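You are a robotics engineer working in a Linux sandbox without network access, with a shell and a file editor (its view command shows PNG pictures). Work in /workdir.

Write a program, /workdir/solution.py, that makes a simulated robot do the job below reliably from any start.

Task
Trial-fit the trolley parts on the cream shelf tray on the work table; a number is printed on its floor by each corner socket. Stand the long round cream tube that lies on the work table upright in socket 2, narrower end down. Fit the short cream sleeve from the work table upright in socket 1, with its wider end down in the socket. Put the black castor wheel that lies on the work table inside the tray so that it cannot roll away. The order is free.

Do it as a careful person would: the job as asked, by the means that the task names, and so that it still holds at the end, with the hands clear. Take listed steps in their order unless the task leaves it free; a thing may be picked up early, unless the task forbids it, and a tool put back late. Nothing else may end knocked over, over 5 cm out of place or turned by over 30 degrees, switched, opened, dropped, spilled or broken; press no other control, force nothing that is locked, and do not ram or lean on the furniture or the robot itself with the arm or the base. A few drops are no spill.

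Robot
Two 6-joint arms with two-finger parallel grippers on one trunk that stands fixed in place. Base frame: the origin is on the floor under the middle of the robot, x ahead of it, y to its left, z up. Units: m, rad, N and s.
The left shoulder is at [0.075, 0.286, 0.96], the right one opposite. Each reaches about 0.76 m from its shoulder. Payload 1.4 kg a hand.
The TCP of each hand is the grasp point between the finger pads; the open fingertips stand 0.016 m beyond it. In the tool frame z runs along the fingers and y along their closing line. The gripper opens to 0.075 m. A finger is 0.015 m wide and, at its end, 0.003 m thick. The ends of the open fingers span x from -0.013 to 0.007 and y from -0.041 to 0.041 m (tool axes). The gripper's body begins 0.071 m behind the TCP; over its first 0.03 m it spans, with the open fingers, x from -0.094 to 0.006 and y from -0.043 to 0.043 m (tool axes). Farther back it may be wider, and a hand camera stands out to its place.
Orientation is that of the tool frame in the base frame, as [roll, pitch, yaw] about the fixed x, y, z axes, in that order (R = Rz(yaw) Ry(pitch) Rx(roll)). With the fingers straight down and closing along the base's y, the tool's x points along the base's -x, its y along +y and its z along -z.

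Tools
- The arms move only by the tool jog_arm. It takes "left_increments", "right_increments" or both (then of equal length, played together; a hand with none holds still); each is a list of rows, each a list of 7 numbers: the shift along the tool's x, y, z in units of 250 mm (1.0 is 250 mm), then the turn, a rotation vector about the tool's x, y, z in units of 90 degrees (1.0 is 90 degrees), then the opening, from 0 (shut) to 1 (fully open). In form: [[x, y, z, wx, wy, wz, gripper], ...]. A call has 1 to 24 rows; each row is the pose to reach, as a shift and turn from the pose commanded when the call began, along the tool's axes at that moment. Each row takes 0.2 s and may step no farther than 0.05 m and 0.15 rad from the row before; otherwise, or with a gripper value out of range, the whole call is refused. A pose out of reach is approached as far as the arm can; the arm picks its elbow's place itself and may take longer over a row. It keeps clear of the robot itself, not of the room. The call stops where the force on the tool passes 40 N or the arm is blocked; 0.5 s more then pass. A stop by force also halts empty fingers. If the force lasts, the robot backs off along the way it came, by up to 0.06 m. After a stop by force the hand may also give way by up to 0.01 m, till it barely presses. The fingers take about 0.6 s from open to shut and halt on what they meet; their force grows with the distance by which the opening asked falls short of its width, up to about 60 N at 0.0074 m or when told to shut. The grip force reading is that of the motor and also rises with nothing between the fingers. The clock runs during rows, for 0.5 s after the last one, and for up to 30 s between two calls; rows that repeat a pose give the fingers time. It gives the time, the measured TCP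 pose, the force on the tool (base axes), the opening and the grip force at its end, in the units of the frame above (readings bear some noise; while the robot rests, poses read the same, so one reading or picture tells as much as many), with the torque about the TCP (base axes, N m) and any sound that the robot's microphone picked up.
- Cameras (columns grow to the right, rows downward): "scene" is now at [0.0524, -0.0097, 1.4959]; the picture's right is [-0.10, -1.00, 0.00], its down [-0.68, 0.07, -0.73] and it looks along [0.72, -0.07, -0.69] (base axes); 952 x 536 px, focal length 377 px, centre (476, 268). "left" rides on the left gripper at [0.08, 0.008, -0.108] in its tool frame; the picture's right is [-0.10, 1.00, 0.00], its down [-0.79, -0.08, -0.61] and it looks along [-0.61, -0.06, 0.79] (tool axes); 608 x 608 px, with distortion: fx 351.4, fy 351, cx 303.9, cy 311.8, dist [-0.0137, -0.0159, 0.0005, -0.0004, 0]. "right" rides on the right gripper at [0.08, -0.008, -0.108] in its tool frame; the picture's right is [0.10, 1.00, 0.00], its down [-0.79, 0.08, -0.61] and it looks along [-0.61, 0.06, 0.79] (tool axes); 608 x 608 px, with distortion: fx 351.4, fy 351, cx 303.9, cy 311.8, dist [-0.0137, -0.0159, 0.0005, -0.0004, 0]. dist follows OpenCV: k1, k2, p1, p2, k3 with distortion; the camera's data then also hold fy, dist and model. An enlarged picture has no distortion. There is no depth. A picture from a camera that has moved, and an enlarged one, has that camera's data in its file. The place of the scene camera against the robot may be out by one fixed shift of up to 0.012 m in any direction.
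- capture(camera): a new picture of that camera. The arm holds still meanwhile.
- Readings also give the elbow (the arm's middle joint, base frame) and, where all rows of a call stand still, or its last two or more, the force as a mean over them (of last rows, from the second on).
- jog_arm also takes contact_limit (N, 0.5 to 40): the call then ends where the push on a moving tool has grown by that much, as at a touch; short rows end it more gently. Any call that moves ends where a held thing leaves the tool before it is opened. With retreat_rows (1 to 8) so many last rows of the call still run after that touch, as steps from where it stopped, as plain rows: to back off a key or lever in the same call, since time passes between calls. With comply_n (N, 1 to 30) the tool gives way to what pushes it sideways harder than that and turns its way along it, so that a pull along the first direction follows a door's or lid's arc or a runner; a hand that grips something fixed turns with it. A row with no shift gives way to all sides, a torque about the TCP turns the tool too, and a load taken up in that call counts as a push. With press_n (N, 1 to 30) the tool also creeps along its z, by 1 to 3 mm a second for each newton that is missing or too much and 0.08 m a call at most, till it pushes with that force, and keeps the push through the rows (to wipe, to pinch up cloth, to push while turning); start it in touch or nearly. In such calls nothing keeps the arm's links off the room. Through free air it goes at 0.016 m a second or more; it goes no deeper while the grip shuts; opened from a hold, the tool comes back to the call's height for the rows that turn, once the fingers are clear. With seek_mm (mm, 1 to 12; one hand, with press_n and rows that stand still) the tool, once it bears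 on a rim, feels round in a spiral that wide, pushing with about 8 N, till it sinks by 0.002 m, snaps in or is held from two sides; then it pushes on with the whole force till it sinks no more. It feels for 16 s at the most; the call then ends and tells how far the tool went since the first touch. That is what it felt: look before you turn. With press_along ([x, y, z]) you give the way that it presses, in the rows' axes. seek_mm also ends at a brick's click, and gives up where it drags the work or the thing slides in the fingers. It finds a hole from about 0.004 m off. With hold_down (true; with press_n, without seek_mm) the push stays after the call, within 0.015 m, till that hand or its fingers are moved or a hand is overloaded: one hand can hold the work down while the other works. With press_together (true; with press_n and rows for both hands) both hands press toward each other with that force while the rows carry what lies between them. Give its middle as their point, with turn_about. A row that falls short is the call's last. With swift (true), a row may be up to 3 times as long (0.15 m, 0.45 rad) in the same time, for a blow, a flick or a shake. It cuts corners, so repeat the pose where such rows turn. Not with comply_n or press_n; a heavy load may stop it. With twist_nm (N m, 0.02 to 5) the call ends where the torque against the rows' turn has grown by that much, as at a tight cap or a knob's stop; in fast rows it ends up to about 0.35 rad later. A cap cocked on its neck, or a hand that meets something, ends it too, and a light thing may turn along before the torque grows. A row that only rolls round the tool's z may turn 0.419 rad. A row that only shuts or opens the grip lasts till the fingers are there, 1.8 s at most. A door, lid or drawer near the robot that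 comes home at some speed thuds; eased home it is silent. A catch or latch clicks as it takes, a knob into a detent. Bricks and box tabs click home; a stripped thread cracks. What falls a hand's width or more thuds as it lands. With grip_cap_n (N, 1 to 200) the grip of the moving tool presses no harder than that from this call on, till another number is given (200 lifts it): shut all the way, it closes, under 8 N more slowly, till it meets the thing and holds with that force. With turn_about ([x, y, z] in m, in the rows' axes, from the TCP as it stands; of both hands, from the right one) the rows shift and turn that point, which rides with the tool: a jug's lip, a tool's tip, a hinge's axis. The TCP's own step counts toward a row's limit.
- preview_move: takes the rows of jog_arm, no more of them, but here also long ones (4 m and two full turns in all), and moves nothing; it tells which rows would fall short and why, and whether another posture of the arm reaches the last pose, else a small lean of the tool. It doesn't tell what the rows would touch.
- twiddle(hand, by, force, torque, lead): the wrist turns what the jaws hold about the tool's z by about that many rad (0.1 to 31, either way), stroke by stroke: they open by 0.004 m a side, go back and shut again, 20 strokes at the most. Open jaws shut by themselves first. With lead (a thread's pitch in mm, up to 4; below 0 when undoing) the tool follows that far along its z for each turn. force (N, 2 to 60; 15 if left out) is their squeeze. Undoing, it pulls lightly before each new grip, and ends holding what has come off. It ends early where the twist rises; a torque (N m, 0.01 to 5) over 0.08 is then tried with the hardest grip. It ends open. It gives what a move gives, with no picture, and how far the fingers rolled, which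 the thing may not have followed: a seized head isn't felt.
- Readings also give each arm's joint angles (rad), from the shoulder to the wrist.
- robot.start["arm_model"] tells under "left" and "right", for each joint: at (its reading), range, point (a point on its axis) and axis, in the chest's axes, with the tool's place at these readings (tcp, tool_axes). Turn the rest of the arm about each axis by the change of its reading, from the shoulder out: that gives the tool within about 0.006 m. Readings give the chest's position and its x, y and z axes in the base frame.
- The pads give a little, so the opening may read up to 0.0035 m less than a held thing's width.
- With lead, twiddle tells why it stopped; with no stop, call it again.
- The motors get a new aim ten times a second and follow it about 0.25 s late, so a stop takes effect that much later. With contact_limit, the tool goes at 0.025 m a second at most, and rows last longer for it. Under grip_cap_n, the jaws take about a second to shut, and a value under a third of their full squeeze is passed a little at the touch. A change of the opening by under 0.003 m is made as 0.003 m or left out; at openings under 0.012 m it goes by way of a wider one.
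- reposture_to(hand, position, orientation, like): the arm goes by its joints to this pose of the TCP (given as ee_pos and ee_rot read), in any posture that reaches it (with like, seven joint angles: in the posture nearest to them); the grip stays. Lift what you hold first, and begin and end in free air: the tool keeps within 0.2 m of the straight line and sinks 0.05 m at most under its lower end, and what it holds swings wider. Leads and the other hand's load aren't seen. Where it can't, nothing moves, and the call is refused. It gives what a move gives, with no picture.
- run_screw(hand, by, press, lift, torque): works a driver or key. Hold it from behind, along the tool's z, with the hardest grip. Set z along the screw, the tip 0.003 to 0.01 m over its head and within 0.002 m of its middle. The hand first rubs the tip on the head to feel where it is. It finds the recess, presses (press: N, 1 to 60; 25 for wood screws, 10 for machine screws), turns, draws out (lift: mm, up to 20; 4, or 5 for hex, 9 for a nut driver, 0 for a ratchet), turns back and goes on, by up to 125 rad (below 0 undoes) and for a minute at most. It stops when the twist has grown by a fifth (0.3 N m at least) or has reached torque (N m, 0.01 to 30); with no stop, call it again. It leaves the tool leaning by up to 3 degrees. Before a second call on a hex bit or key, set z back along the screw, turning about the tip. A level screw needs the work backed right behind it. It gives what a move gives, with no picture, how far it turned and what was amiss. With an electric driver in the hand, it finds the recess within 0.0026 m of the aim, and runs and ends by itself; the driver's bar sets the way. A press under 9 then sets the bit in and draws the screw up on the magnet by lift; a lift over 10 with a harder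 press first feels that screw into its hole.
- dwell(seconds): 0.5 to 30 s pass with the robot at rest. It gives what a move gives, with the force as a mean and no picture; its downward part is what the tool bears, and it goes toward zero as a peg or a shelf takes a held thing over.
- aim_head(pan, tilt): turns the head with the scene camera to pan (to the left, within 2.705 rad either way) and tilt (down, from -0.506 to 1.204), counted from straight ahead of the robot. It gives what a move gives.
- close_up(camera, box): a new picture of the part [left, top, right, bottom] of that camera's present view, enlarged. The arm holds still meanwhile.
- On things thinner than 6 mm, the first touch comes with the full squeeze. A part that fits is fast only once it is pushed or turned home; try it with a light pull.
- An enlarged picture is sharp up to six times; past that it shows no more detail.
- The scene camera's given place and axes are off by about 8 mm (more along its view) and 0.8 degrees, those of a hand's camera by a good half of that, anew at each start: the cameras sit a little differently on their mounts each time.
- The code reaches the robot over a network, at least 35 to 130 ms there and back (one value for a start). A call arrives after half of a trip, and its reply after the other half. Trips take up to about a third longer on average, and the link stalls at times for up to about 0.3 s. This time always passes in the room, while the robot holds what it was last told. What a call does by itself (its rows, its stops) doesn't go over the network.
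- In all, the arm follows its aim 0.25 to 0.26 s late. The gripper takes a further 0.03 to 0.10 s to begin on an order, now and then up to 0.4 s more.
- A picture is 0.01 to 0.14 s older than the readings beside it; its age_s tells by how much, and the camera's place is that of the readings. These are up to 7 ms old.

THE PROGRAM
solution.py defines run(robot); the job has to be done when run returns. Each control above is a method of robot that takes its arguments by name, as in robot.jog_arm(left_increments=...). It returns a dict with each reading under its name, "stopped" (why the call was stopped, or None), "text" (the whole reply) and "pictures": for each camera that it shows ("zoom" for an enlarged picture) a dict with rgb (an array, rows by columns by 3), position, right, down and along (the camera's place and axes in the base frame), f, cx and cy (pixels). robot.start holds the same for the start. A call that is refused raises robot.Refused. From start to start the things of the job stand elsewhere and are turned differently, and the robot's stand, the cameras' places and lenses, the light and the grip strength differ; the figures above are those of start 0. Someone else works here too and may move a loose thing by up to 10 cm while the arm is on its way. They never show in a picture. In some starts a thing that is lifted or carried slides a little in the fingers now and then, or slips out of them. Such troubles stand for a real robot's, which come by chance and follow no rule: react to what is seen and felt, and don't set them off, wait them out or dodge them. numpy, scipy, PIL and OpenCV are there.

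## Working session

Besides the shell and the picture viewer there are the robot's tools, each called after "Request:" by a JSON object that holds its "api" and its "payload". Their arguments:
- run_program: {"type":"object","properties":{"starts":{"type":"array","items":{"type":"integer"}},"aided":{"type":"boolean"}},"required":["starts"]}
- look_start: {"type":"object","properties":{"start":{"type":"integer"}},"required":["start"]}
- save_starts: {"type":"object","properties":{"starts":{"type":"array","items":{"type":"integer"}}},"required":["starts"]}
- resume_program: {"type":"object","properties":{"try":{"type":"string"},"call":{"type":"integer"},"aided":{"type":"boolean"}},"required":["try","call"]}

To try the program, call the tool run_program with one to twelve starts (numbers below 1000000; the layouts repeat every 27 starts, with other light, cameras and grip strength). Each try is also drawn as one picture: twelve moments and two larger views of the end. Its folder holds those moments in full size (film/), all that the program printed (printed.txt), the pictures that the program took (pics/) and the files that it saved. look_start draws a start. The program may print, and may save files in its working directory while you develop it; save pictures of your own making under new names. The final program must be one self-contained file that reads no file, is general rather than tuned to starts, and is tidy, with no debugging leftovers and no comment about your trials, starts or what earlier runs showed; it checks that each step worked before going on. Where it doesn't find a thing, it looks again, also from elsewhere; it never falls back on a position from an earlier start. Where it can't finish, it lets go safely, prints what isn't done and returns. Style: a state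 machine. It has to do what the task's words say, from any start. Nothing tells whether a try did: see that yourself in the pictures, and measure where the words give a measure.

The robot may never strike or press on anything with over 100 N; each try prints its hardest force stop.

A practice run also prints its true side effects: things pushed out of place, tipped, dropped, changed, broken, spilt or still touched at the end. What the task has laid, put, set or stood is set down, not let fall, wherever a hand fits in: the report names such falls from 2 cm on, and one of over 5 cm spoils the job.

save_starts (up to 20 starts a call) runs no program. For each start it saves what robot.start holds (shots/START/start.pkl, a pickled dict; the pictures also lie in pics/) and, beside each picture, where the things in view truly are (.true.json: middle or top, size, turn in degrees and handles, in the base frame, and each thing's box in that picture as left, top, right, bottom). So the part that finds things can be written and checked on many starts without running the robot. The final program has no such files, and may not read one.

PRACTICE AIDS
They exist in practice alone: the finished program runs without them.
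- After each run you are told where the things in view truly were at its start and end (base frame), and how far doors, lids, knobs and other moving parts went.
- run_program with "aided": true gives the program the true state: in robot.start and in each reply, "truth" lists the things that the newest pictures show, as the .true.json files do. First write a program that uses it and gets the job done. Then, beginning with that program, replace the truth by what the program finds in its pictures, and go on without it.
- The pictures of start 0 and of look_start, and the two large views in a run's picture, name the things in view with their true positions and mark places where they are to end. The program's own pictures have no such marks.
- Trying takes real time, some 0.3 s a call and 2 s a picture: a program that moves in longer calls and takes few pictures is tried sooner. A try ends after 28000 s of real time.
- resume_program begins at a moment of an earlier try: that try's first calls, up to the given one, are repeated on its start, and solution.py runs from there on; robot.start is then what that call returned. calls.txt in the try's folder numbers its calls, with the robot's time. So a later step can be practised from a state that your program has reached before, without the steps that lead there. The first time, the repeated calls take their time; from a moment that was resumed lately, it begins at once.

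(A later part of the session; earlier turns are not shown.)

```bash
cd /workdir && cat dev/src/40_kinematics.py dev/src/50_plan.py
```

```text
# ---------------------------------------------------------------- the arms' geometry

SHOULDER, UPPER_ARM, FOREARM, FOREARM_BEND, WRIST = 0.02, 0.264, 0.2523, 0.2402, 0.074
WRIST_TO_TCP = np.array([0.044, 0.0, 0.1663])
JOINT_LOW = np.array([-2.583, -1.536, 0.035, -1.536, 0.035, -2.059])
JOINT_HIGH = np.array([3.019, 2.059, 3.054, 1.536, 3.107, 2.059])
JOINT_PACE = np.array([17.0, 17.0, 12.0, 8.0, 8.0, 8.0])  # rows for each radian
JOINT_STIFFNESS = np.array([80.0, 80.0, 80.0, 10.0, 10.0, 10.0])  # N m for each radian
FULL_GAP = 0.075
# Balls (x, y, z, radius) in the tool frame that cover one finger, from its inner face, and the rest of the hand.
FINGER_BALLS = np.array([[3, 1, 12, 4], [-7, 1, 12, 4], [0, 3, -4, 5], [-15, 2, -4, 4], [-2, 6, -22, 7],
                         [-27, 3, -22, 5], [-5, 11, -42, 11], [-40, 6, -42, 7], [-8, 11, -64, 13],
                         [-58, 8, -64, 10]]) / 1000
HAND_BALLS = np.array([[-12, -27, -89, 18], [-12, 27, -89, 18], [-76, -27, -89, 18], [-76, 0, -89, 18],
                       [-76, 27, -89, 18], [-44, 0, -112, 41], [-44, 0, -166, 45], [45, 0, -128, 10],
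                       [89, 0, -120, 24]]) / 1000


def hand_balls(gap):
    fingers = FINGER_BALLS + [0, gap / 2, 0, 0]
    return np.vstack([fingers, fingers * [1, -1, 1, 1], HAND_BALLS])


def placed(points, origins, rotations):
    """Points (n, 3) of a frame, for many places of that frame."""
    return points @ np.swapaxes(rotations, -1, -2) + origins[..., None, :]


def pointing(heading, tilt):
    """Tool axes with the fingers leaning from straight down toward `heading`, and a level closing line."""
    return leaning(heading, np.pi - tilt)


class Linkage:
    """Forward and inverse kinematics of one arm, for many poses at once."""

    def __init__(self, name, side):
        self.name, self.side = name, side
        self.base = np.array([0.06, -0.3 * side, 0.96])
        heading = -1.8 * side
        self.rest = pose(self.base + turn_about(2, heading) @ [0.24, 0, 0.06], pointing(heading, 0.1))

    def forward(self, joints):
        """TCP, tool axes, and points along the forearm."""
        swing, shoulder, elbow, pitch, yaw, roll = np.moveaxis(joints, -1, 0)
        heading = self.side * swing
        hand = leaning(heading, shoulder + elbow + pitch)
        at_elbow = (self.base + SHOULDER * turn_about(2, heading)[..., 0]
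                    + UPPER_ARM * leaning(heading, shoulder)[..., 2])
        forearm = FOREARM * leaning(heading, shoulder + elbow - FOREARM_BEND)[..., 2]
        axes = hand @ turn_about(0, self.side * (yaw - np.pi / 2)) @ turn_about(2, self.side * roll)
        tcp = at_elbow + forearm + WRIST * hand[..., 2] + axes @ WRIST_TO_TCP
        return tcp, axes, at_elbow[..., None, :] + np.linspace(0, 1, 5)[:, None] * forearm[..., None, :]

    def solve(self, tcp, axes):
        """Joint angles, and the slack in metres that the reach and the joints' ranges leave."""
        x, y, z = np.moveaxis(tcp - axes @ WRIST_TO_TCP - self.base, -1, 0)
        heading = np.arctan2(y, x)
        c, s = np.cos(heading)[..., None], np.sin(heading)[..., None]
        outward, across = c * axes[..., 0, :] + s * axes[..., 1, :], c * axes[..., 1, :] - s * axes[..., 0, :]
        pitch = np.arctan2(outward[..., 2], axes[..., 2, 2]) % (2 * np.pi)
        yaw, roll = -np.arcsin(np.clip(across[..., 2], -1, 1)), np.arctan2(across[..., 0], across[..., 1])
        out, up = np.hypot(x, y) - SHOULDER - WRIST * np.sin(pitch), z - WRIST * np.cos(pitch)
        bend = np.arccos(np.clip((out ** 2 + up ** 2 - UPPER_ARM ** 2 - FOREARM ** 2) / (2 * UPPER_ARM * FOREARM), -1, 1))
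        shoulder = np.arctan2(out, up) - np.arctan2(FOREARM * np.sin(bend), UPPER_ARM + FOREARM * np.cos(bend))
        elbow = bend + FOREARM_BEND
        joints = np.stack([self.side * heading, shoulder, elbow, pitch - shoulder - elbow,
                           np.pi / 2 + self.side * yaw, self.side * roll], -1)
        in_range = np.minimum(joints - JOINT_LOW, JOINT_HIGH - joints).min(-1)
        limits = [UPPER_ARM + FOREARM - np.hypot(out, up), 0.12 * in_range, 0.12 * (1.15 - np.abs(yaw))]
        return joints, np.min(limits, 0)


LINKAGES = (Linkage("left", -1), Linkage("right", 1))


def room_around(points, obstacles):
    """Distance to the robot's own stand and to the obstacles."""
    x, y, z = np.moveaxis(points, -1, 0)
    plate = slab_distance(slab_distance(x - 0.155, np.abs(y) - 0.405), np.abs(z - 0.87) - 0.035)
    shoulders = slab_distance(np.hypot(x - 0.06, np.abs(y) - 0.3) - 0.06, np.abs(z - 0.95) - 0.07)
    column = slab_distance(np.hypot(x + 0.05, y) - 0.1, 0.85 - z)
    return np.min([plate, shoulders, column] + [body.distance(points) - body.shape.bulge for body in obstacles], 0)


def hand_room(tcp, axes, gap, obstacles):
    """Least clearance of the hand. The fingertips may come closer to the ground than to anything else."""
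    balls = hand_balls(gap)
    points = placed(balls[:, :3], tcp, axes)
    leeway = np.where(balls[:, 2] > -0.01, 0.012, 0.0)
    ground = ground_under(obstacles[0], points)
    walls = room_around(np.maximum(points, (ground + 0.02)[..., None] * UP + [-9, -9, 0]), obstacles)
    return (np.minimum(points[..., 2] - ground + leeway, walls) - balls[:, 3]).min(-1)


def route(linkage, start, end, gap, obstacles, held=None):
    """Tool poses along a way through joint space that keeps the arm and its load clear, or None."""
    def variants(here, other):
        yield linkage.solve(here.origin, here.rotation)[0]
        for rise, draw_in in ((0.06, 0), (0.12, 0), (0.08, 0.1), (0.2, 0.1)):
            origin = here.origin + rise * UP - draw_in * unit((here.origin - linkage.base) * FLAT)
            joints, slack = linkage.solve(origin, here.rotation)
            if slack > 0.005:
                yield joints
        yield np.append(linkage.solve(here.origin, here.rotation)[0][0], linkage.solve(other.origin, other.rotation)[0][1:])

    def room(joints):
        tcp, axes, forearm = linkage.forward(joints)
        least = np.minimum(hand_room(tcp, axes, gap, obstacles), room_around(forearm, obstacles).min(-1) - 0.045)
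        if held:
            load = placed(held.world(held.shape.spine), tcp, axes)
            to_arm = norm(load[:, :, None] - forearm[:, None]).min(-1) - 0.03
            around = np.min([room_around(load, obstacles), load[..., 2] - TABLE, to_arm], 0)
            least = np.minimum(least, around.min(-1) - held.shape.radius - held.shape.bulge)
        return least

    starts, ends = list(variants(start, end)), list(variants(end, start))
    wanted = min(0.035, 0.9 * room(np.array([starts[0], ends[0]])).min() - 0.002)
    ways = []
    for a, b in itertools.product(starts, ends):
        stops = [starts[0], a, b, ends[0]]
        legs = [np.linspace(p, q, int(np.ceil(np.abs(q - p) @ JOINT_PACE)) + 1)[1:] for p, q in zip(stops, stops[1:])]
        ways.append(np.vstack([*legs, ends[0]]))
    ways.sort(key=len)
    best, best_room = None, min(0.005, wanted - 0.005)
    for way in ways:
        least = room(way).min()
        if least > best_room:
            best, best_room = way, least
        if least >= wanted:
            break
    return None if best is None else [pose(*frame) for frame in zip(*linkage.forward(best)[:2])]


# ---------------------------------------------------------------- planning

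APPROACH = 0.08  # the hand comes and goes along its fingers over this length
LIFT = 0.08


def grasp_table(*rows):
    """Rows of: height on the part's axis, how far that lies beyond the TCP, tilt, cost, whether fit for the socket."""
    return np.array([(height, beyond, np.radians(tilt), cost, fits)
                     for height, beyond, tilts, cost, fits in rows for tilt in tilts])


GRASPS = {
    POST: grasp_table((0.064, 0, (66, 70), 0, True),
                      (0.08, 0, (66, 78, 90, 105, 120, 132, -66, -78, -90, -105), 0.5, False),
                      (0.15, 0, (66, 78, 90, 105, 120, 132, -66, -78, -90, -105, -120), 0.2, False)),
    SLEEVE: grasp_table((0.047, 0.008, (35, 45), 0, True), (0.047, 0.008, (54,), 0.2, True),
                        (0.047, 0.008, (8, 22), 0.6, True),
                        (0.02, 0, (75, 90, 105, 120, 135, 170, -75, -90, -105, -120), 0.3, False)),
    CASTOR: grasp_table((0, 0, (0, -15, 15), 0, True), (0, 0, (-30, 30), 0.3, True), (0, 0, (-45, 45, 55), 0.8, True)),
}


def grasp_gap(shape):
    return min(2 * shape.radius + 0.028, FULL_GAP)


@dataclass
class Move:
    """One pick with a fit or a setting down. `hold` is the tool's pose in the frame of the part."""
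    arm: int
    grasp: int
    part: Body
    target: Body
    hold_at_part: Body
    hold_at_target: Body
    fits: bool


class Places:
    """Many places of one part, with the cost of holding it there by each arm in each grasp."""

    def __init__(self, shape, origins, headings, lean, obstacles, need, extra=0.0, upward=LIFT, spins=None, failed=()):
        self.shape, self.origins = shape, np.reshape(origins, (-1, 3))
        self.frames = leaning(np.zeros(len(self.origins)) + headings, lean)
        if spins is None:
            spins = circle(24 if np.sin(lean) < 0.2 else 2)
        heights, beyond, tilts, costs, _ = GRASPS[shape].T
        self.hold_axes = pointing(spins, tilts[:, None])
        self.hold_points = heights[:, None, None] * UP - beyond[:, None, None] * self.hold_axes[..., 2]
        palm = placed(HAND_BALLS[:, :3], self.hold_points[:, 0], self.hold_axes[:, 0])
        clear = (shape.distance(palm) - HAND_BALLS[:, 3]).min(1) > 0.002
        axes = self.frames[:, None, None] @ self.hold_axes
        tcp = self.origins[:, None, None] + np.einsum("pij,gsj->pgsi", self.frames, self.hold_points)
        usable = np.nonzero((axes[..., 2, 2] < -0.3) & clear[:, None])
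        cost = np.full((len(LINKAGES), *axes.shape[:3]), np.inf)
        for arm, linkage in enumerate(LINKAGES):
            cost[arm][usable] = strain(linkage, tcp[usable], axes[usable], grasp_gap(shape), obstacles, need, upward)
        for tool in failed:
            alike = np.abs(axes[..., 1] @ tool.rotation[:, 1]) * (axes[..., 2] @ tool.axis)
            cost += 1.5 * np.exp((alike - 1) / 0.08) * (norm(tcp - tool.origin) < 0.02)
        self.spin = cost.argmin(3).transpose(1, 0, 2)
        self.cost = cost.min(3).transpose(1, 0, 2) + costs + np.reshape(extra, (-1, 1, 1))

    def body(self, index):
        return Body(self.shape, self.origins[index], self.frames[index])

    def hold(self, index, arm, grasp):
        spin = self.spin[index, arm, grasp]
        return pose(self.hold_points[grasp, spin], self.hold_axes[grasp, spin])


def strain(linkage, tcp, axes, gap, obstacles, need, upward):
    """Cost of working at each tool pose; infinite where slack or room fall short of `need`."""
    cost = np.full(len(tcp), np.inf)
    joints, slack = linkage.solve(tcp, axes)
    index = np.flatnonzero(slack > need)
    tcp, axes, joints, slack = tcp[index], axes[index], joints[index], slack[index]
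    back = tcp - APPROACH * axes[..., 2]
    nearby = np.minimum(linkage.solve(back, axes)[1], linkage.solve(tcp + upward * UP, axes)[1])
    slack = np.minimum(slack, nearby + 0.008)
    room = np.min([hand_room(point, axes, gap, obstacles) for point in (tcp, (2 * tcp + back) / 3, back)], 0)
    awkward = 0.2 * (joints[:, 4] - np.pi / 2) ** 2 + 0.05 * joints[:, 5] ** 2 + 3 * axes[:, 2, 1] ** 2
    value = 0.015 / np.maximum(slack, 1e-3) + np.exp(-np.minimum(room, 0.05) / 0.008) + awkward
    cost[index] = np.where((slack > need) & (room > need - 0.014), value, np.inf)
    return cost


class Planner:
    """Finds how to bring a part to its goal, setting it down on the way where one grasp or arm can't do it."""
    NEED, NEED_AHEAD, NEED_AT_WORST = 0.016, 0.024, 0.008

    def __init__(self, scene, failed=()):
        self.scene, self.failed = scene, failed
        self.free = cv2.distanceTransform(scene.bare.astype(np.uint8), cv2.DIST_L2, 5) * CELL

    def resting_places(self, shape, lean, in_tray_only=False):
        """Places all over the table and the tray's floor where the part has room to lie."""
        spots = np.array(list(itertools.product(np.arange(0.18, 0.75, 0.035), np.arange(-0.63, 0.64, 0.035))))
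        headings = circle(24 if shape is POST else 12 if lean > 0.1 else 1)
        spots, headings = np.repeat(spots, len(headings), 0), np.tile(headings, len(spots))
        tray, origins = self.scene.tray, at_height(spots, rest_height(shape, lean))
        origins[:, 2] += ground_under(tray, origins)
        balls = placed(shape.spine, origins, leaning(headings, lean))
        outline = Tray().outline(tray.local(balls))
        others = self.scene.others(shape)
        around = [np.abs(outline - Tray.WALL) - 0.02, room_around(at_height(balls[..., :2], 0.87), []),
                  sample(self.free, (balls[..., :2] - GRID[0, 0]) / CELL) - 0.02]
        around += [body.distance(balls) - body.shape.bulge for body in others[1:]]
        room = np.min(around, 0).min(1) - shape.radius - shape.bulge
        keep = (room > 0.012) & ((outline[:, 0] < 0) | (not in_tray_only))
        extra = 2 * np.exp(-room / 0.015) + 1.5 * norm(origins - self.scene.parts[shape].origin)
        if in_tray_only:
            extra += sum(np.exp(-norm(origins - self.scene.socket(n).origin) / 0.1) for n in SOCKET_NUMBER.values())
        if shape is SLEEVE and lean > 0:
            extra += 2
        return Places(shape, origins[keep], headings[keep], lean, others, self.NEED_AHEAD, extra[keep])

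    def starts(self, shape, need):
        """The part where it is. A castor is taken beside its stem: across the tread, or by the faces if on its wheels."""
        part = self.scene.parts[shape]
        heading, lean, spins = part.heading, part.lean, None
        if shape is CASTOR and np.sin(lean) > 0.2:
            spins = np.add.outer([0, np.pi], [0, -0.3, 0.3]).ravel()
            if lean > 1.1:
                heading, lean = heading + np.pi / 2, 0
        return Places(shape, part.origin, heading, lean, self.scene.others(shape), need, spins=spins, failed=self.failed)

    def goals(self, shape, need, tray_shift=0.0):
        if shape is CASTOR:
            return self.resting_places(shape, 0, True)
        seat = seated(shape, self.scene.socket(SOCKET_NUMBER[shape])).origin + tray_shift
        obstacles = [body.moved(tray_shift * self.rides(body)) for body in self.scene.others(shape)]
        places = Places(shape, seat, 0, 0, obstacles, need, upward=0.055)
        places.cost += np.where(GRASPS[shape][:, -1] > 0, 0, np.inf)
        return places

    def rides(self, body):
        return Tray().outline(self.scene.tray.local(body.origin)) < 0.01

    def stages(self, shape):
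        leans = {POST: (np.pi / 2,), SLEEVE: (0, np.pi / 2), CASTOR: (0,)}[shape]
        return [self.resting_places(shape, lean) for lean in leans]

    def can_fit(self, shape, need, tray_shift=0.0):
        return np.isfinite(self.goals(shape, need, tray_shift).cost).any()

    def next_move(self, shape):
        """The first move of the shortest sequence that brings the part to its goal, or None."""
        goals, stages = self.goals(shape, self.NEED), None
        for need in (self.NEED, self.NEED_AT_WORST):
            here = self.starts(shape, need)
            targets = [(goals, goals.cost)]
            for depth in range(3):
                onward = [cost.min(0, initial=np.inf) for _, cost in targets]
                totals = np.array(onward) + here.cost[0]
                if np.isfinite(totals).any():
                    group, arm, grasp = np.unravel_index(totals.argmin(), totals.shape)
                    places, cost = targets[group]
                    index = cost[:, arm, grasp].argmin()
                    return Move(arm, grasp, here.body(0), places.body(index), here.hold(0, arm, grasp),
                                places.hold(index, arm, grasp), depth == 0 and shape is not CASTOR)
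                stages = stages or self.stages(shape)
                targets = [(places, places.cost + (places.cost + np.min(onward, 0)).min((1, 2), keepdims=True))
                           for places in stages]
        return None

    def put_aside(self, move):
        """The same move, but ending at the best place where the part can be set down; None if there is none."""
        options = [(cost, index, places) for places in self.stages(move.part.shape)
                   for index, cost in enumerate(places.cost[:, move.arm, move.grasp]) if np.isfinite(cost)]
        if not options:
            return None
        _, index, places = min(options, key=lambda option: option[0])
        return replace(move, target=places.body(index), fits=False,
                       hold_at_target=places.hold(index, move.arm, move.grasp))

    def tray_shifts(self, shapes, pulled):
        """Shifts of the tray after which these parts can be fitted, those that leave it nearest its place first."""
        tray = self.scene.tray
        ways = [way for way in np.vstack([tray.rotation.T[:2], -tray.rotation.T[:2]]) if way @ tray.origin < 0]
        loose = [body for body in self.scene.parts.values() if not self.rides(body)]
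        corners = tray.world(Tray.CORNERS)
        for offset in [np.zeros(3)] + [length * way for length in np.arange(0.01, 0.125, 0.01) for way in ways]:
            shift = offset - pulled
            clear = all(tray.moved(shift).distance(body.world(body.shape.spine)).min() > body.shape.radius + 0.004
                        and not self.rides(body.moved(-shift)) for body in loose)
            on_table = (sample(self.free, ((corners + shift)[None, :, :2] - GRID[0, 0]) / CELL) > 0).sum() >= 3
            if clear and on_table and all(self.can_fit(shape, self.NEED + 0.006, shift) for shape in shapes):
                yield shift

    def tray_grip(self, shift):
        """The arm and tool pose for sliding the tray by one of its walls, or None."""
        tray, options = self.scene.tray, []
        for normal, along, tilt, lean in itertools.product((0, 1), (0, -0.05, 0.05), (0, -0.3, 0.3), (0, 0.25)):
            for side, flip in itertools.product((-1, 1), (0, np.pi)):
                place = side * (Tray.CORNERS[2, normal] + Tray.WALL) * np.eye(3)[normal] + along * np.eye(3)[1 - normal]
                tcp = tray.world(place - 0.007 * UP)
                axes = tray.rotation @ pointing((1 - normal) * np.pi / 2 + flip, tilt)
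                axes = turn_by(lean * unit(np.cross(tcp - LINKAGES[0].base * [1, 0, 1], UP))) @ axes
                off_line = norm(np.cross(tcp - tray.origin, unit(shift)))
                for arm, linkage in enumerate(LINKAGES):
                    costs = strain(linkage, np.array([tcp, tcp + shift]), np.array([axes, axes]), 0.05,
                                   [tray.moved(-UP), *self.scene.parts.values()], self.NEED, 0.0)
                    options.append((costs.sum() + 25 * off_line + abs(tilt), arm, pose(tcp, axes)))
        cost, arm, tool = min(options, key=lambda option: option[0])
        return (arm, tool) if np.isfinite(cost) else None
```

```bash
cd /workdir && cat dev/src/60_arm.py
```

```text
# ---------------------------------------------------------------- moving and looking with one arm

MOST_SKEW = 0.22


class Trouble(Exception):
    """A step didn't go as planned."""


class Arm:
    """One arm. Its hand is turned from its readings by `skew`, which is learnt from things of known direction."""

    def __init__(self, robot, linkage):
        self.robot, self.linkage, self.name = robot, linkage, linkage.name
        self.readings = robot.start
        self.skew = np.eye(3)
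        self.opening = self.width
        self.held = None  # the part in the fingers, in the tool frame
        self.height_error = 0.0  # how much higher than the survey the readings had it when it was picked up
        picture = robot.start["pictures"][self.name]
        self.camera = View(picture).camera.inside(self.reading)
        self.calibrated = False
        self.calibrate(picture)

    @property
    def width(self):
        return self.readings[f"{self.name}_width"]

    @property
    def reading(self):
        turn = Rotation.from_euler("xyz", self.readings[f"{self.name}_ee_rot"])
        return pose(self.readings[f"{self.name}_ee_pos"], turn.as_matrix())

    @property
    def tool(self):
        return pose(np.zeros(3), self.skew).carried_by(self.reading)

    def as_read(self, tool):
        return pose(tool.origin, tool.rotation @ self.skew.T)

    def calibrate(self, picture):
        """Find the camera's true place on the hand from the outline of the open fingers."""
        view = View(picture)
        view.shift_frame(view.camera, self.camera)
        guesses = [Body(Fingers(self.width), d * view.axes[2], np.eye(3)) for d in (0, -0.007, 0.007, -0.014, 0.014)]
        fingers = best_of([locate([view], guesses, 0.018, 0.006, 0.001, tries=3, grain=0.001)], 0.7)
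        if fingers:
            self.camera, self.calibrated = self.camera.inside(fingers), True
        log("calib", self.name, fingers and (mm(fingers.origin), round(fingers.quality, 2)))  #DBG

    def follow(self, poses):
        """Pass through poses, given as the readings would show them."""
        start = self.reading
        grip = float(np.clip(self.opening / FULL_GAP, 0, 1))
        for first in range(0, len(poses), 24):
            steps = [place.inside(start) for place in poses[first:first + 24]]
            rows = [[*(step.origin / 0.25).tolist(), *(turn_vector(step.rotation) * 2 / np.pi).tolist(), grip]
                    for step in steps]
            self.readings = self.robot.jog_arm(**{f"{self.name}_increments": rows})
            if self.held and self.width < self.held.shape.radius:
                shape, self.held = self.held.shape, None
                raise Trouble(f"the {shape.name} left the fingers")
            if self.readings["stopped"]:
                raise Trouble(f"the {self.name} arm was stopped: {self.readings['stopped']}")
            start = poses[first + len(steps) - 1]

    def line_to(self, tool, pace=0.012):
        start = self.reading
        step = self.as_read(tool).inside(start)
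        turn = turn_vector(step.rotation)
        count = int(max(norm(step.origin) / pace, norm(turn) / 0.06)) + 1
        shares = [*(np.arange(1, count + 1) / count), 1.0]
        return [pose(share * step.origin, turn_by(share * turn)).carried_by(start) for share in shares]

    def glide(self, tool, pace=0.012):
        """Go straight to a pose and come to rest."""
        self.follow(self.line_to(tool, pace))

    def come_down(self, tool):
        """Reach a pose from above, which takes up the play of the joints in the same way each time."""
        heights = (0.0105, 0.007, 0.004, 0.0015, 0, 0)
        self.follow(self.line_to(tool.moved(0.015 * UP)) + [self.as_read(tool.moved(h * UP)) for h in heights])

    def lower(self, depth, lag):
        """Go down by `depth`, or until the hand has fallen `lag` behind its orders. Returns how far it went."""
        top, sent, gone = self.tool.origin[2], 0.0, 0.0
        while gone < depth - 0.0025 and sent - gone < lag:
            step = min(depth - gone, 0.008)
            self.shift(-step * UP, 0.003)
            sent, gone = sent + step, top - self.tool.origin[2]
            log("   lower", mm([depth, sent, gone]), lvl=2)  #DBG
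        return gone

    def press(self, force):
        """Push straight down and ease off. Each joint is sent as far past its place as that force bends it back."""
        here = self.reading
        joints = self.linkage.solve(here.origin, here.rotation)[0]
        levers = (self.linkage.forward(joints + 1e-5 * np.eye(6))[0] - here.origin)[:, 2] / 1e-5
        shares = np.concatenate([np.arange(1, 11) / 10, [1, 1, 1], np.arange(9, -1, -1) / 10, [0]])
        tcp, axes, _ = self.linkage.forward(joints - shares[:, None] * force * levers / JOINT_STIFFNESS)
        tcp[-2:] -= 0.004 * UP
        self.follow([pose(*frame) for frame in zip(tcp, axes)])

    def settle(self, tool, within=0.003):
        """Glide to a pose, again if the soft joints leave the hand short of it."""
        for _ in range(3):
            self.glide(tool)
            if norm(self.tool.origin - tool.origin) < within:
                break

    def shift(self, by, pace=0.012):
        self.glide(self.tool.moved(by), pace)

    def travel(self, tool, obstacles):
        held = self.held and self.held.carried_by(pose(np.zeros(3), self.skew))
        way = route(self.linkage, self.reading, self.as_read(tool), max(self.width, self.opening), obstacles, held)
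        if way is None:
            raise Trouble(f"the {self.name} arm has no clear way")
        self.follow(way)

    def set_opening(self, opening):
        self.opening = opening
        self.follow([self.reading])

    def look(self):
        picture = self.robot.capture(camera=self.name)["pictures"][self.name]
        if not self.calibrated and self.opening > 0:
            self.calibrate(picture)
        return HandView(picture, self.camera, self.width)

    def sight(self, view, body, reach, blockers=()):
        """Find a thing whose direction is known near where it is expected, and learn the skew from it."""
        tool = self.tool
        expected = body.inside(tool)
        blockers = [self.held] * bool(self.held) + [other.inside(tool) for other in blockers]
        wide = reach > 0.02
        across = np.linalg.svd(expected.axis[None])[2][1:]
        turns = [turn_by(np.array(pair) @ across) for pair in itertools.product((0, -0.08, 0.08)[:1 + 2 * wide], repeat=2)]
        about = expected.world(np.clip(expected.local(np.zeros(3))[2], 0, getattr(body.shape, "length", 0)) * UP)
        guesses = [expected.moved(depth * reach * unit(about - view.eye), turn, about)
                   for turn in turns for depth in (0, -0.25, 0.25, -0.5, 0.5)]
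        found = locate([view], guesses, reach, 0.01, 0.06, blockers, tries=6 if wide else 3)
        snap(view, [found], blockers)  #DBG
        log("  sight", type(body.shape).__name__, found and (round(found.quality, 2), mm(found.origin - expected.origin), deg(np.cross(expected.axis, found.axis))))  #DBG
        if not found or found.quality < SEEN - 0.05:
            return None
        skew = self.skew @ turn_onto(found.axis, expected.axis)
        if norm(turn_vector(skew)) > MOST_SKEW:
            return None
        if body.shape is not CASTOR:
            self.skew = skew
        return Body(body.shape, self.tool.world(found.origin), body.rotation, found.support)

    def check_held(self, view, blockers=()):
        """Measure how a tube sits in the fingers, searching more widely if it has slid. False if it can't be made out."""
        blockers = [other.inside(self.tool) for other in blockers]
        slack = (0.005, 0.002, 0.005), (0.02, 0.06, 0.02)
        found = fit([view], self.held, *slack, blockers, WINDOWS[2:])
        if found.quality < SURE:
            guesses = [self.held.moved(0, turn_about(1, turn), np.zeros(3)) for turn in np.arange(-6, 7) * 0.07]
            found = best_of([found, locate([view], guesses, 0.03, *slack, blockers)])
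        snap(view, [found], blockers)  #DBG
        log("  held", found and (round(found.quality, 2), mm(found.origin), deg(np.cross(self.held.axis, found.axis))), self.width)  #DBG
        if not found or found.quality < SEEN:
            return False
        self.held = found
        return True

    def depth_in(self, socket):
        """How deep the held tube stands in its socket, or None if that can't be made out."""
        view, near = self.look(), socket.inside(self.tool)
        self.check_held(view, [socket])
        turn = turn_onto(near.axis, self.held.axis)
        guess = Body(socket.shape, self.held.world(SNUG_DEPTH * UP), turn @ near.rotation)
        found = fit([view], guess, 0.004, 0.03, [self.held], (0.004, *WINDOWS))
        snap(view, [found], [self.held])  #DBG
        log("  depth", round(found.quality, 2), mm(self.held.local(found.origin)), "by readings", mm(self.held.local(near.origin)), "true", true_depth(self.held.shape))  #DBG
        return self.held.local(found.origin)[2] if found.quality > 0.35 else None

    def pose_for(self, target, hold):
        """The tool pose near `hold` on the target that puts the held part on the target."""
        axes = hold.carried_by(target).rotation
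        axes = turn_onto(axes @ self.held.axis, target.axis) @ axes
        return pose(target.origin - axes @ self.held.origin, axes)
```

```bash
cd /workdir && cat dev/src/70_job.py dev/devtail.py
```

```text
# ---------------------------------------------------------------- the job

ORDER = (CASTOR, SLEEVE, POST)
HEAD_POSES = ((0.0, 0.92), (0.45, 1.05), (-0.45, 1.05), (0.0, 1.15))
HOVER = 0.009  # a tube is lined up at this height over its socket
PUSHES = (8, 12, 16, 20, 25, 30)
TRAY_TOLERANCE = 0.03
MAX_ROUNDS = 36


class State(Enum):
    SURVEY = auto()
    CHOOSE = auto()
    SLIDE_TRAY = auto()
    PICK = auto()
    CARRY_TO_SOCKET = auto()
    LINE_UP = auto()
    ENTER = auto()
    PUSH_HOME = auto()
    SET_DOWN = auto()
    RELEASE = auto()
    RECOVER = auto()
    FINISH = auto()
    END = auto()


class Job:
    """The state machine. Each state is a method that returns the next state."""

    def __init__(self, robot):
        self.robot = robot
        self.arms = [Arm(robot, linkage) for linkage in LINKAGES]
        self.surveyor = Surveyor(robot)
        self.arm = self.scene = self.move = self.socket = self.tray_shift = self.troubled = None
        self.expected = {}  # where each part was last seen or put
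        self.placed = set()  # the parts that were set down at their goals or pushed home
        self.failed_grasps = []
        self.pulled = np.zeros(3)  # how far the robot has shifted the tray
        self.rounds = self.entries = 0

    def run(self):
        state = State.SURVEY
        while state is not State.END:
            log("==", state.name)  #DBG
            try:
                state = getattr(self, state.name.lower())()
            except (Trouble, self.robot.Refused) as trouble:
                print(f"{state.name.lower()}: {trouble}")
                log("TROUBLE", trouble)  #DBG
                self.troubled = state
                self.rounds += 1
                state = State.RECOVER if self.rounds < MAX_ROUNDS + 6 else State.FINISH

    def obstacles(self, shape=None):
        if not self.scene:
            return [Body(Tray(), np.array([0.6, 0.0, RIM]), np.eye(3))]
        return [self.scene.tray] + [body for key, body in self.expected.items() if key is not shape]

    def is_done(self, shape):
        part = self.scene.parts.get(shape)
        if not part or shape not in self.placed:
            return False
        if shape is CASTOR:
            return Tray().outline(self.scene.tray.local(part.origin)) < -0.02 and part.origin[2] < FLOOR + 0.04
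        off = part.origin - self.scene.socket(SOCKET_NUMBER[shape]).origin
        return norm(off[:2]) < 0.012 and off[2] < -0.008 and part.lean < 0.15

    def survey(self):
        """Swing the arms aside and find everything, from further head poses if need be."""
        self.rounds += 1
        for arm in self.arms:
            if norm(arm.reading.origin - arm.linkage.rest.origin) > 0.05:
                self.arm = arm
                arm.travel(arm.linkage.rest, self.obstacles())
        found, scene = {}, None
        for pan, tilt in HEAD_POSES:
            scene = self.surveyor.survey(pan, tilt, self.expected) or scene
            found = {**scene.parts, **found} if scene else found
            if len(found) == len(ORDER):
                break
        if not scene:
            return State.FINISH
        drift = (scene.tray.origin - self.scene.tray.origin) if self.scene else np.zeros(3)
        if self.tray_shift is not None or norm(drift) < 0.025:
            self.pulled += drift
        self.scene, self.tray_shift = replace(scene, parts=found), None
        self.expected = {**{shape: self.expected[shape] for shape in self.placed}, **found}
        report(self)  #DBG
        return State.CHOOSE

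    def choose(self):
        """Take the next part that can be moved, sliding the tray first where a socket is out of reach."""
        if self.rounds > MAX_ROUNDS:
            return State.FINISH
        planner = Planner(self.scene, self.failed_grasps)
        waiting = [shape for shape in ORDER if shape in self.scene.parts and not self.is_done(shape)]
        for shape in waiting:
            if shape is not CASTOR:
                reachable = planner.can_fit(shape, planner.NEED)
                if not reachable or (shape is POST and norm(self.pulled) > TRAY_TOLERANCE):
                    shift = next(planner.tray_shifts([shape], self.pulled), None)
                    if shift is not None and (not reachable or norm(shift) > 0.02):
                        self.tray_shift = shift
                        return State.SLIDE_TRAY
            self.move = planner.next_move(shape)
            if self.move:
                self.arm = self.arms[self.move.arm]
                log("move", shape.name, self.arm.name, GRASPS[shape][self.move.grasp].round(2), mm(self.move.target.origin), self.move.fits)  #DBG
                return State.PICK
        if norm(self.pulled) > TRAY_TOLERANCE:
            shift = next(planner.tray_shifts([], self.pulled), None)
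            if shift is not None and norm(shift) > 0.01:
                self.tray_shift = shift
                return State.SLIDE_TRAY
        return State.FINISH

    def slide_tray(self):
        """Pinch a wall of the tray and slide it over the table."""
        planner = Planner(self.scene)
        grip = planner.tray_grip(self.tray_shift)
        if not grip:
            return State.FINISH
        arm = self.arm = self.arms[grip[0]]
        pinch = grip[1]
        log("tray", arm.name, mm(self.tray_shift), mm(pinch.origin))  #DBG
        arm.opening = 0.055
        arm.travel(pinch.moved(0.06 * UP), self.obstacles())
        arm.settle(pinch.moved(0.03 * UP))
        arm.settle(pinch)
        arm.set_opening(0.0)
        log("  pinched", arm.width, mm(arm.tool.origin - pinch.origin))  #DBG
        if not 0.01 < arm.width < 0.026:
            raise Trouble("the fingers missed the tray's wall")
        goal, way = arm.tool.moved(self.tray_shift), unit(self.tray_shift)
        for _ in range(6):
            left = (goal.origin - arm.tool.origin) @ way
            log("  left", mm(goal.origin - arm.tool.origin), arm.readings[arm.name + "_contact_force"])  #DBG
            if left < 0.003:
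                break
            arm.glide(goal, 0.005)
        arm.set_opening(0.055)
        arm.shift(0.07 * UP)
        self.expected = {shape: body.moved(self.tray_shift * planner.rides(body)) for shape, body in self.expected.items()}
        return State.SURVEY

    def pick(self):
        """Close in on the part under the hand's camera, grip it and lift it."""
        arm, shape, tray = self.arm, self.move.part.shape, self.scene.tray
        surveyed = part = self.scene.parts[shape]
        grasp = self.move.hold_at_part.carried_by(self.move.part)
        self.placed.discard(shape)
        self.failed_grasps.append(grasp)
        lowest = grasp.world(FINGER_BALLS[:2, :3])[:, 2].min() - 0.005
        grasp = grasp.moved(max(ground_under(tray, grasp.origin) + 0.003 - lowest, 0) * UP)

        def aim(standoff):
            return grasp.moved(part.origin - surveyed.origin - standoff * grasp.axis)

        arm.opening = grasp_gap(shape)
        arm.travel(aim(APPROACH), self.obstacles())
        standoff, reach = APPROACH, 0.04
        for _ in range(9):
            part = arm.sight(arm.look(), part, reach, [tray.moved(part.origin - surveyed.origin)])
            if not part or norm(part.origin - surveyed.origin) > 0.05:
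                raise Trouble(f"the {shape.name} isn't where it was seen")
            off, reach = aim(standoff).inside(arm.tool), 0.015
            log("  off", standoff, mm(off.origin), deg(turn_vector(off.rotation)))  #DBG
            if standoff == 0 and norm(off.origin) < 0.003 and norm(turn_vector(off.rotation)) < 0.04:
                break
            if norm(off.origin[:2]) < 0.004 + 0.2 * standoff:
                standoff = 0.035 if standoff > 0.035 else 0
            arm.settle(aim(standoff))
        if standoff > 0 or norm(off.origin) > 0.008:
            raise Trouble(f"the hand doesn't get to the {shape.name}")
        error = part.origin - surveyed.origin
        before = self.move.part.moved(error).inside(arm.tool)
        arm.set_opening(0.0)
        if not 2 * shape.radius - 0.011 < arm.width < 2 * shape.radius + 0.007:
            raise Trouble(f"the fingers missed the {shape.name}")
        arm.held = before.moved(-before.world(self.move.hold_at_part.origin)[1] * np.eye(3)[1])
        arm.height_error = error[2]
        self.expected.pop(shape)
        arm.shift(LIFT * UP)
        self.failed_grasps.pop()
        if shape is not CASTOR:
            arm.check_held(arm.look())
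        return State.CARRY_TO_SOCKET if self.move.fits else State.SET_DOWN

    def over_socket(self, height, back=0.0):
        tool = self.arm.pose_for(seated(self.arm.held.shape, self.socket, -height), self.move.hold_at_target)
        return tool.moved(-back * unit(tool.axis * FLAT))

    def measure(self, reach):
        """See the tube and its socket in one picture. Returns the tube's foot from the socket's mouth, and its lean."""
        arm, view = self.arm, self.arm.look()
        shape = arm.held.shape
        if not arm.check_held(view, [self.socket]):
            raise Trouble(f"the {shape.name} can't be made out in the fingers")
        socket = arm.sight(view, self.socket, reach)
        if not socket or norm(socket.origin - self.scene.socket(SOCKET_NUMBER[shape]).origin) > 0.05:
            raise Trouble("the socket isn't where it was seen")
        self.socket = socket
        part = arm.held.carried_by(arm.tool)
        log("  miss", mm(part.origin - socket.origin), deg(np.cross(UP, part.axis)), "skew", deg(turn_vector(arm.skew)), arm.readings[arm.name + "_contact_force"])  #DBG
        return part.origin - socket.origin, part.lean

    def carry_to_socket(self):
        """Bring the tube upright before its socket and find that with the hand's camera."""
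        arm, shape = self.arm, self.arm.held.shape
        self.socket, self.entries = self.scene.socket(SOCKET_NUMBER[shape]), 0
        self.check_hold()
        arm.travel(self.over_socket(0.05, 0.05), self.obstacles(shape))
        arm.settle(self.over_socket(0.032, 0.05), 0.006)
        self.measure(0.04)
        return State.LINE_UP

    def check_hold(self):
        """The tube may have slid in the fingers, so that the hand couldn't take it all the way in."""
        arm, shape = self.arm, self.arm.held.shape
        socket = self.scene.socket(SOCKET_NUMBER[shape])
        tool = arm.pose_for(seated(shape, socket), self.move.hold_at_target)
        slack = arm.linkage.solve(tool.origin, tool.rotation)[1]
        room = hand_room(tool.origin, tool.rotation, arm.width, self.obstacles(shape))
        log("  hold", mm([slack, room]), mm(tool.origin - socket.origin))  #DBG
        if slack < 0.004 or room < -0.003 or tool.origin[2] > RIM + 0.06:
            raise Trouble(f"the {shape.name} doesn't sit right in the fingers")

    def line_up(self):
        """Correct the tube's place over the socket until it is well within the mouth."""
        arm = self.arm
        target = self.over_socket(HOVER + 0.005)
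        for attempt in range(10):
            arm.come_down(target)
            miss, lean = self.measure(0.012)
            if norm(miss[:2]) < 0.0007 + 0.0001 * attempt and miss[2] < HOVER + 0.006 and lean < 0.04:
                break
            target = self.over_socket(HOVER) if lean > 0.015 and attempt % 2 == 0 else arm.tool.moved(HOVER * UP - miss)
        self.check_hold()
        return State.ENTER

    def enter(self):
        """Lower the tube into the socket; if it stays on the rim, lift it and line it up anew."""
        arm = self.arm
        height = arm.held.carried_by(arm.tool).origin[2] - self.socket.origin[2]
        depth = arm.lower(height + SNUG_DEPTH + 0.001, 0.018) - height
        log("  entered", mm([depth]), arm.readings[arm.name + "_contact_force"])  #DBG
        if depth > 0.011:
            return State.PUSH_HOME
        self.entries += 1
        if self.entries > 4:
            raise Trouble(f"the {arm.held.shape.name} doesn't go into its socket")
        arm.shift((depth + 0.025) * UP)
        return State.LINE_UP

    def push_home(self):
        """Push the tube down, harder each time, until it is seen at the bottom of the socket."""
        arm = self.arm
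        arm.depth_in(self.socket)  #DBG
        for force in PUSHES:
            before = arm.tool  #DBG
            arm.press(force)
            log("  pushed", force, mm(arm.tool.origin - before.origin), deg(turn_vector(arm.tool.rotation @ before.rotation.T)), arm.readings[arm.name + "_contact_force"])  #DBG
            depth = arm.depth_in(self.socket)
            if depth is not None and depth > SOCKET_DEPTH - 0.0015:
                break
        self.placed.add(arm.held.shape)
        return State.RELEASE

    def set_down(self):
        """Lower the part until the ground has taken it."""
        arm, shape = self.arm, self.arm.held.shape
        target = self.move.target.moved(arm.height_error * UP)
        arm.travel(arm.pose_for(target, self.move.hold_at_target).moved(LIFT * UP), self.obstacles(shape))
        if shape is not CASTOR:
            arm.check_held(arm.look())
        down = arm.pose_for(target, self.move.hold_at_target)
        arm.settle(down.moved(0.02 * UP))
        arm.lower(arm.tool.origin[2] - down.origin[2] + 0.008, 0.009)
        log("  down", mm(arm.tool.origin - down.origin), arm.readings[arm.name + "_contact_force"])  #DBG
        if shape is CASTOR:
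            self.placed.add(shape)
        return State.RELEASE

    def release(self):
        arm = self.arm
        shape, arm.held = arm.held.shape, None
        self.expected[shape] = self.move.target
        arm.look()  #DBG
        log("  release", shape.name, true_of(shape))  #DBG
        arm.set_opening(grasp_gap(shape))
        arm.look()  #DBG
        log("  released", true_of(shape))  #DBG
        arm.shift(-APPROACH * arm.tool.axis)
        return State.SURVEY

    def recover(self):
        """Set down what is still held; else open the hand and take it up out of the way."""
        arm = self.arm
        if not arm.held:
            arm.skew = np.eye(3)
            arm.set_opening(max(arm.opening, 0.06))
            if arm.tool.origin[2] < RIM + 0.08:
                arm.shift(0.05 * (UP - arm.tool.axis))
            return State.SURVEY
        if self.troubled in (State.SET_DOWN, State.RECOVER):
            arm.lower(arm.tool.origin[2] - TABLE, 0.02)
            return State.RELEASE
        arm.shift(0.05 * UP)
        aside = Planner(self.scene).put_aside(self.move)
        self.move = aside or replace(self.move, target=self.move.part, hold_at_target=self.move.hold_at_part)
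        return State.SET_DOWN

    def finish(self):
        if not self.scene:
            print("Not done: the tray wasn't found.")
            return State.END
        undone = [shape.name for shape in ORDER if not self.is_done(shape)]
        print(f"Not done: {', '.join(undone)}." if undone else "All three parts are in place.")
        return State.END


def run(robot):
    Job(robot).run()


import time as _time, os as _os, traceback as _tb
_T={'truth':{}, 'n':0, 'calls':0,'t':0}
def mm(v): return (np.asarray(v)*1000).round(1).tolist()
def deg(v): return np.degrees(v).round(1).tolist()
def log(*a,lvl=1):
    with open('log.txt','a') as f: print(f"[{_T['calls']}]"+('' if lvl==1 else '.'),*a,file=f)
def true_of(shape):
    t=_T['truth'].get({CASTOR:'castor wheel',SLEEVE:'short sleeve',POST:'trolley post'}[shape],{})
    return t.get('pivot',t.get('centre')),t.get('tilt',t.get('axis'))
def true_depth(shape):
    c,t=true_of(shape)
    return c and (round((RIM-c[2]+(0.17 if shape is POST else 0.0265))*1000,1),t,_T['truth'].get('shelf tray socket number %d'%SOCKET_NUMBER[shape],{}).get('top'))
def snap(view,bodies,blockers=()):
    im=cv2.resize(view.rgb[...,::-1].astype(np.uint8),None,fx=1.5,fy=1.5,interpolation=cv2.INTER_CUBIC)
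    for b in bodies:
        if b:
            for p in visible_edges(view,b,blockers)[1]:
                cv2.circle(im,tuple(int(v) for v in np.round(((p+.5)*1.5-.5)*8)),6,(0,0,255),-1,cv2.LINE_AA,3)
    _os.makedirs('snap',exist_ok=True); _T['n']+=1
    cv2.imwrite(f"snap/{_T['calls']:03d}_{_T['n']%10}.jpg",im)
def report(job):
    sc=job.scene; T=_T['truth']
    log('tray',mm(sc.tray.origin),round(np.degrees(np.arctan2(sc.tray.rotation[1,0],sc.tray.rotation[0,0])),1),round(sc.tray.quality,2),sc.corners,'pulled',mm(job.pulled),'true',T.get('shelf tray',{}).get('top'))
    for sh,nm in ((CASTOR,'castor wheel'),(SLEEVE,'short sleeve'),(POST,'trolley post')):
        b=sc.parts.get(sh); t=T.get(nm,{})
        if not b: log('  ',nm,'NOT FOUND',t); continue
        c=b.world(sh.spine).mean(0); tc=t.get('pivot',t.get('centre'))
        log('  ',nm,mm(c),'q',round(b.quality,2),'lean',deg(b.lean),'head',deg(b.heading),'err',tc and mm(c-tc),t.get('tilt'),'DONE' if job.is_done(sh) else '', mm(b.origin-sc.socket(SOCKET_NUMBER[sh]).origin) if sh is not CASTOR else '')
class _R:
    def __init__(s,r): s._r=r; s.start=r.start; s.Refused=r.Refused
    def __getattr__(s,n):
        f=getattr(s._r,n)
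        def g(**k):
            r=f(**k); _T['calls']+=1
            for t in r.get('truth',[]) or []: _T['truth'][t['name']]=t
            if r.get('stopped'): log('TEXT',r['text'][:600])
            return r
        return g
_run=run
def run(robot):
    try: _run(_R(robot))
    except Exception: print(_tb.format_exc()[-900:])
```

Request:
{"api": "run_program", "payload": {"starts": [12,22], "aided": true}}

```text
start 12: the program ran to its end; ended at 339 s after 203 calls; force stops 0; side effects: none; picture: runs/015_start12/film.png
truly, at the start (base frame, m): trolley post middle [0.452, -0.271, 0.777], turned -124.0 degrees; shelf tray socket number 2 top [0.76, -0.104, 0.785], turned -9.0 degrees; castor middle [0.296, -0.285, 0.768], turned 140.0 degrees; shelf tray top [0.635, 0.168, 0.771], turned -9.0 degrees; short sleeve middle [0.258, 0.384, 0.787], turned -43.0 degrees; shelf tray socket number 1 top [0.434, -0.054, 0.785], turned -9.0 degrees; castor wheel middle [0.273, -0.302, 0.799], turned to 57.9 degrees (shut 0.0, open 360.0); castor wheel middle [0.263, -0.309, 0.778], turned to 58.6 degrees (shut 0.0, open 360.0); castor swivel middle [0.274, -0.3, 0.784], turned to -8.3 degrees (shut 0.0, open 360.0); shelf tray middle [0.635, 0.168, 0.783], turned -9.0 degrees
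truly, at the end (base frame, m): trolley post middle [0.763, -0.103, 0.956], turned -142.0 degrees; shelf tray socket number 2 top [0.763, -0.103, 0.785], turned -8.0 degrees; castor middle [0.576, 0.047, 0.792], turned 127.0 degrees; shelf tray top [0.636, 0.168, 0.771], turned -8.0 degrees; short sleeve middle [0.436, -0.055, 0.812], turned 169.0 degrees; shelf tray socket number 1 top [0.436, -0.055, 0.785], turned -8.0 degrees
truly, parts that move: castor wheel turns from 0 (shut) to 360 (open) degrees: 57.9 at the start, 57.9 to 58.6 on the way, 57.9 at the end; castor swivel turns from 0 (shut) to 360 (open) degrees: -8.3 at the start, -8.7 to -8.3 on the way, -8.7 at the end; castor wheel turns from 0 (shut) to 360 (open) degrees: 63 at the start, 57.7 to 63 on the way, 57.7 at the end; castor wheel turns from 0 (shut) to 360 (open) degrees: 62.7 at the start, 57.7 to 62.7 on the way, 57.7 at the end; castor wheel turns from 0 (shut) to 360 (open) degrees: 62.7 at the start, 57.7 to 62.7 on the way, 57.7 at the end; castor wheel turns from 0 (shut) to 360 (open) degrees: 62.7 at the start, 57.7 to 62.7 on the way, 57.7 at the end; castor wheel turns from 0 (shut) to 360 (open) degrees: 62.7 at the start, 57.7 to 62.7 on the way, 57.7 at the end; castor wheel turns from 0 (shut) to 360 (open) degrees: 62.7 at the start, 57.7 to 62.7 on the way, 57.7 at the end
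carry_to_socket: the socket isn't where it was seen
All three parts are in place.

start 22: the program ran to its end; ended at 1207 s after 890 calls; force stops 0; side effects: none; picture: runs/015_start22/film.png
truly, at the start (base frame, m): trolley post middle [0.602, -0.321, 0.777], turned -124.0 degrees; shelf tray socket number 2 top [0.432, -0.139, 0.785], turned -89.0 degrees; castor middle [0.446, -0.335, 0.768], turned 140.0 degrees; shelf tray top [0.678, 0.032, 0.771], turned -89.0 degrees; short sleeve middle [0.587, 0.291, 0.787], turned 45.0 degrees; shelf tray socket number 1 top [0.424, 0.191, 0.785], turned -89.0 degrees; castor wheel middle [0.423, -0.352, 0.799], turned to 57.9 degrees (shut 0.0, open 360.0); castor wheel middle [0.413, -0.359, 0.778], turned to 58.6 degrees (shut 0.0, open 360.0); castor swivel middle [0.424, -0.35, 0.784], turned to -8.3 degrees (shut 0.0, open 360.0)
truly, at the end (base frame, m): trolley post middle [0.438, -0.437, 0.778], turned 166.0 degrees; shelf tray socket number 2 top [0.402, -0.155, 0.785], turned -89.0 degrees; castor middle [0.453, -0.087, 0.781], turned 15.0 degrees; shelf tray top [0.649, 0.016, 0.771], turned -89.0 degrees; short sleeve middle [0.395, 0.175, 0.811], turned -75.0 degrees; shelf tray socket number 1 top [0.395, 0.175, 0.785], turned -89.0 degrees
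truly, parts that move: castor wheel turns from 0 (shut) to 360 (open) degrees: 57.9 at the start, 57.9 to 58.6 on the way, 57.9 at the end; castor swivel turns from 0 (shut) to 360 (open) degrees: -8.3 at the start, -9 to -8.3 on the way, -8.9 at the end; castor wheel turns from 0 (shut) to 360 (open) degrees: 59.3 at the start, 57.9 to 59.3 on the way, 57.9 at the end; castor wheel turns from 0 (shut) to 360 (open) degrees: 81.4 at the start, 61.2 to 81.4 on the way, 61.2 at the end; castor wheel turns from 0 (shut) to 360 (open) degrees: 81.9 at the start, 61.6 to 81.9 on the way, 81.9 at the end; castor wheel turns from 0 (shut) to 360 (open) degrees: 61.6 at the start, 61.6 to 61.6 on the way, 61.6 at the end; castor wheel turns from 0 (shut) to 360 (open) degrees: 71.2 at the start, 65.7 to 71.2 on the way, 65.7 at the end; castor wheel turns from 0 (shut) to 360 (open) degrees: 138.2 at the start, 133 to 138.2 on the way, 133 at the end
pick: the castor wheel left the fingers
line_up: the socket isn't where it was seen
carry_to_socket: the socket isn't where it was seen
set_down: the long tube left the fingers
carry_to_socket: the long tube doesn't sit right in the fingers
carry_to_socket: the long tube doesn't sit right in the fingers
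pick: the long tube left the fingers
carry_to_socket: the long tube doesn't sit right in the fingers
carry_to_socket: the long tube doesn't sit right in the fingers
carry_to_socket: the long tube doesn't sit right in the fingers
carry_to_socket: the long tube doesn't sit right in the fingers
pick: the long tube isn't where it was seen
carry_to_socket: the long tube doesn't sit right in the fingers
carry_to_socket: the long tube doesn't sit right in the fingers
carry_to_socket: the long tube doesn't sit right in the fingers
pick: the long tube left the fingers
carry_to_socket: the long tube doesn't sit right in the fingers
Not done: long tube.
```

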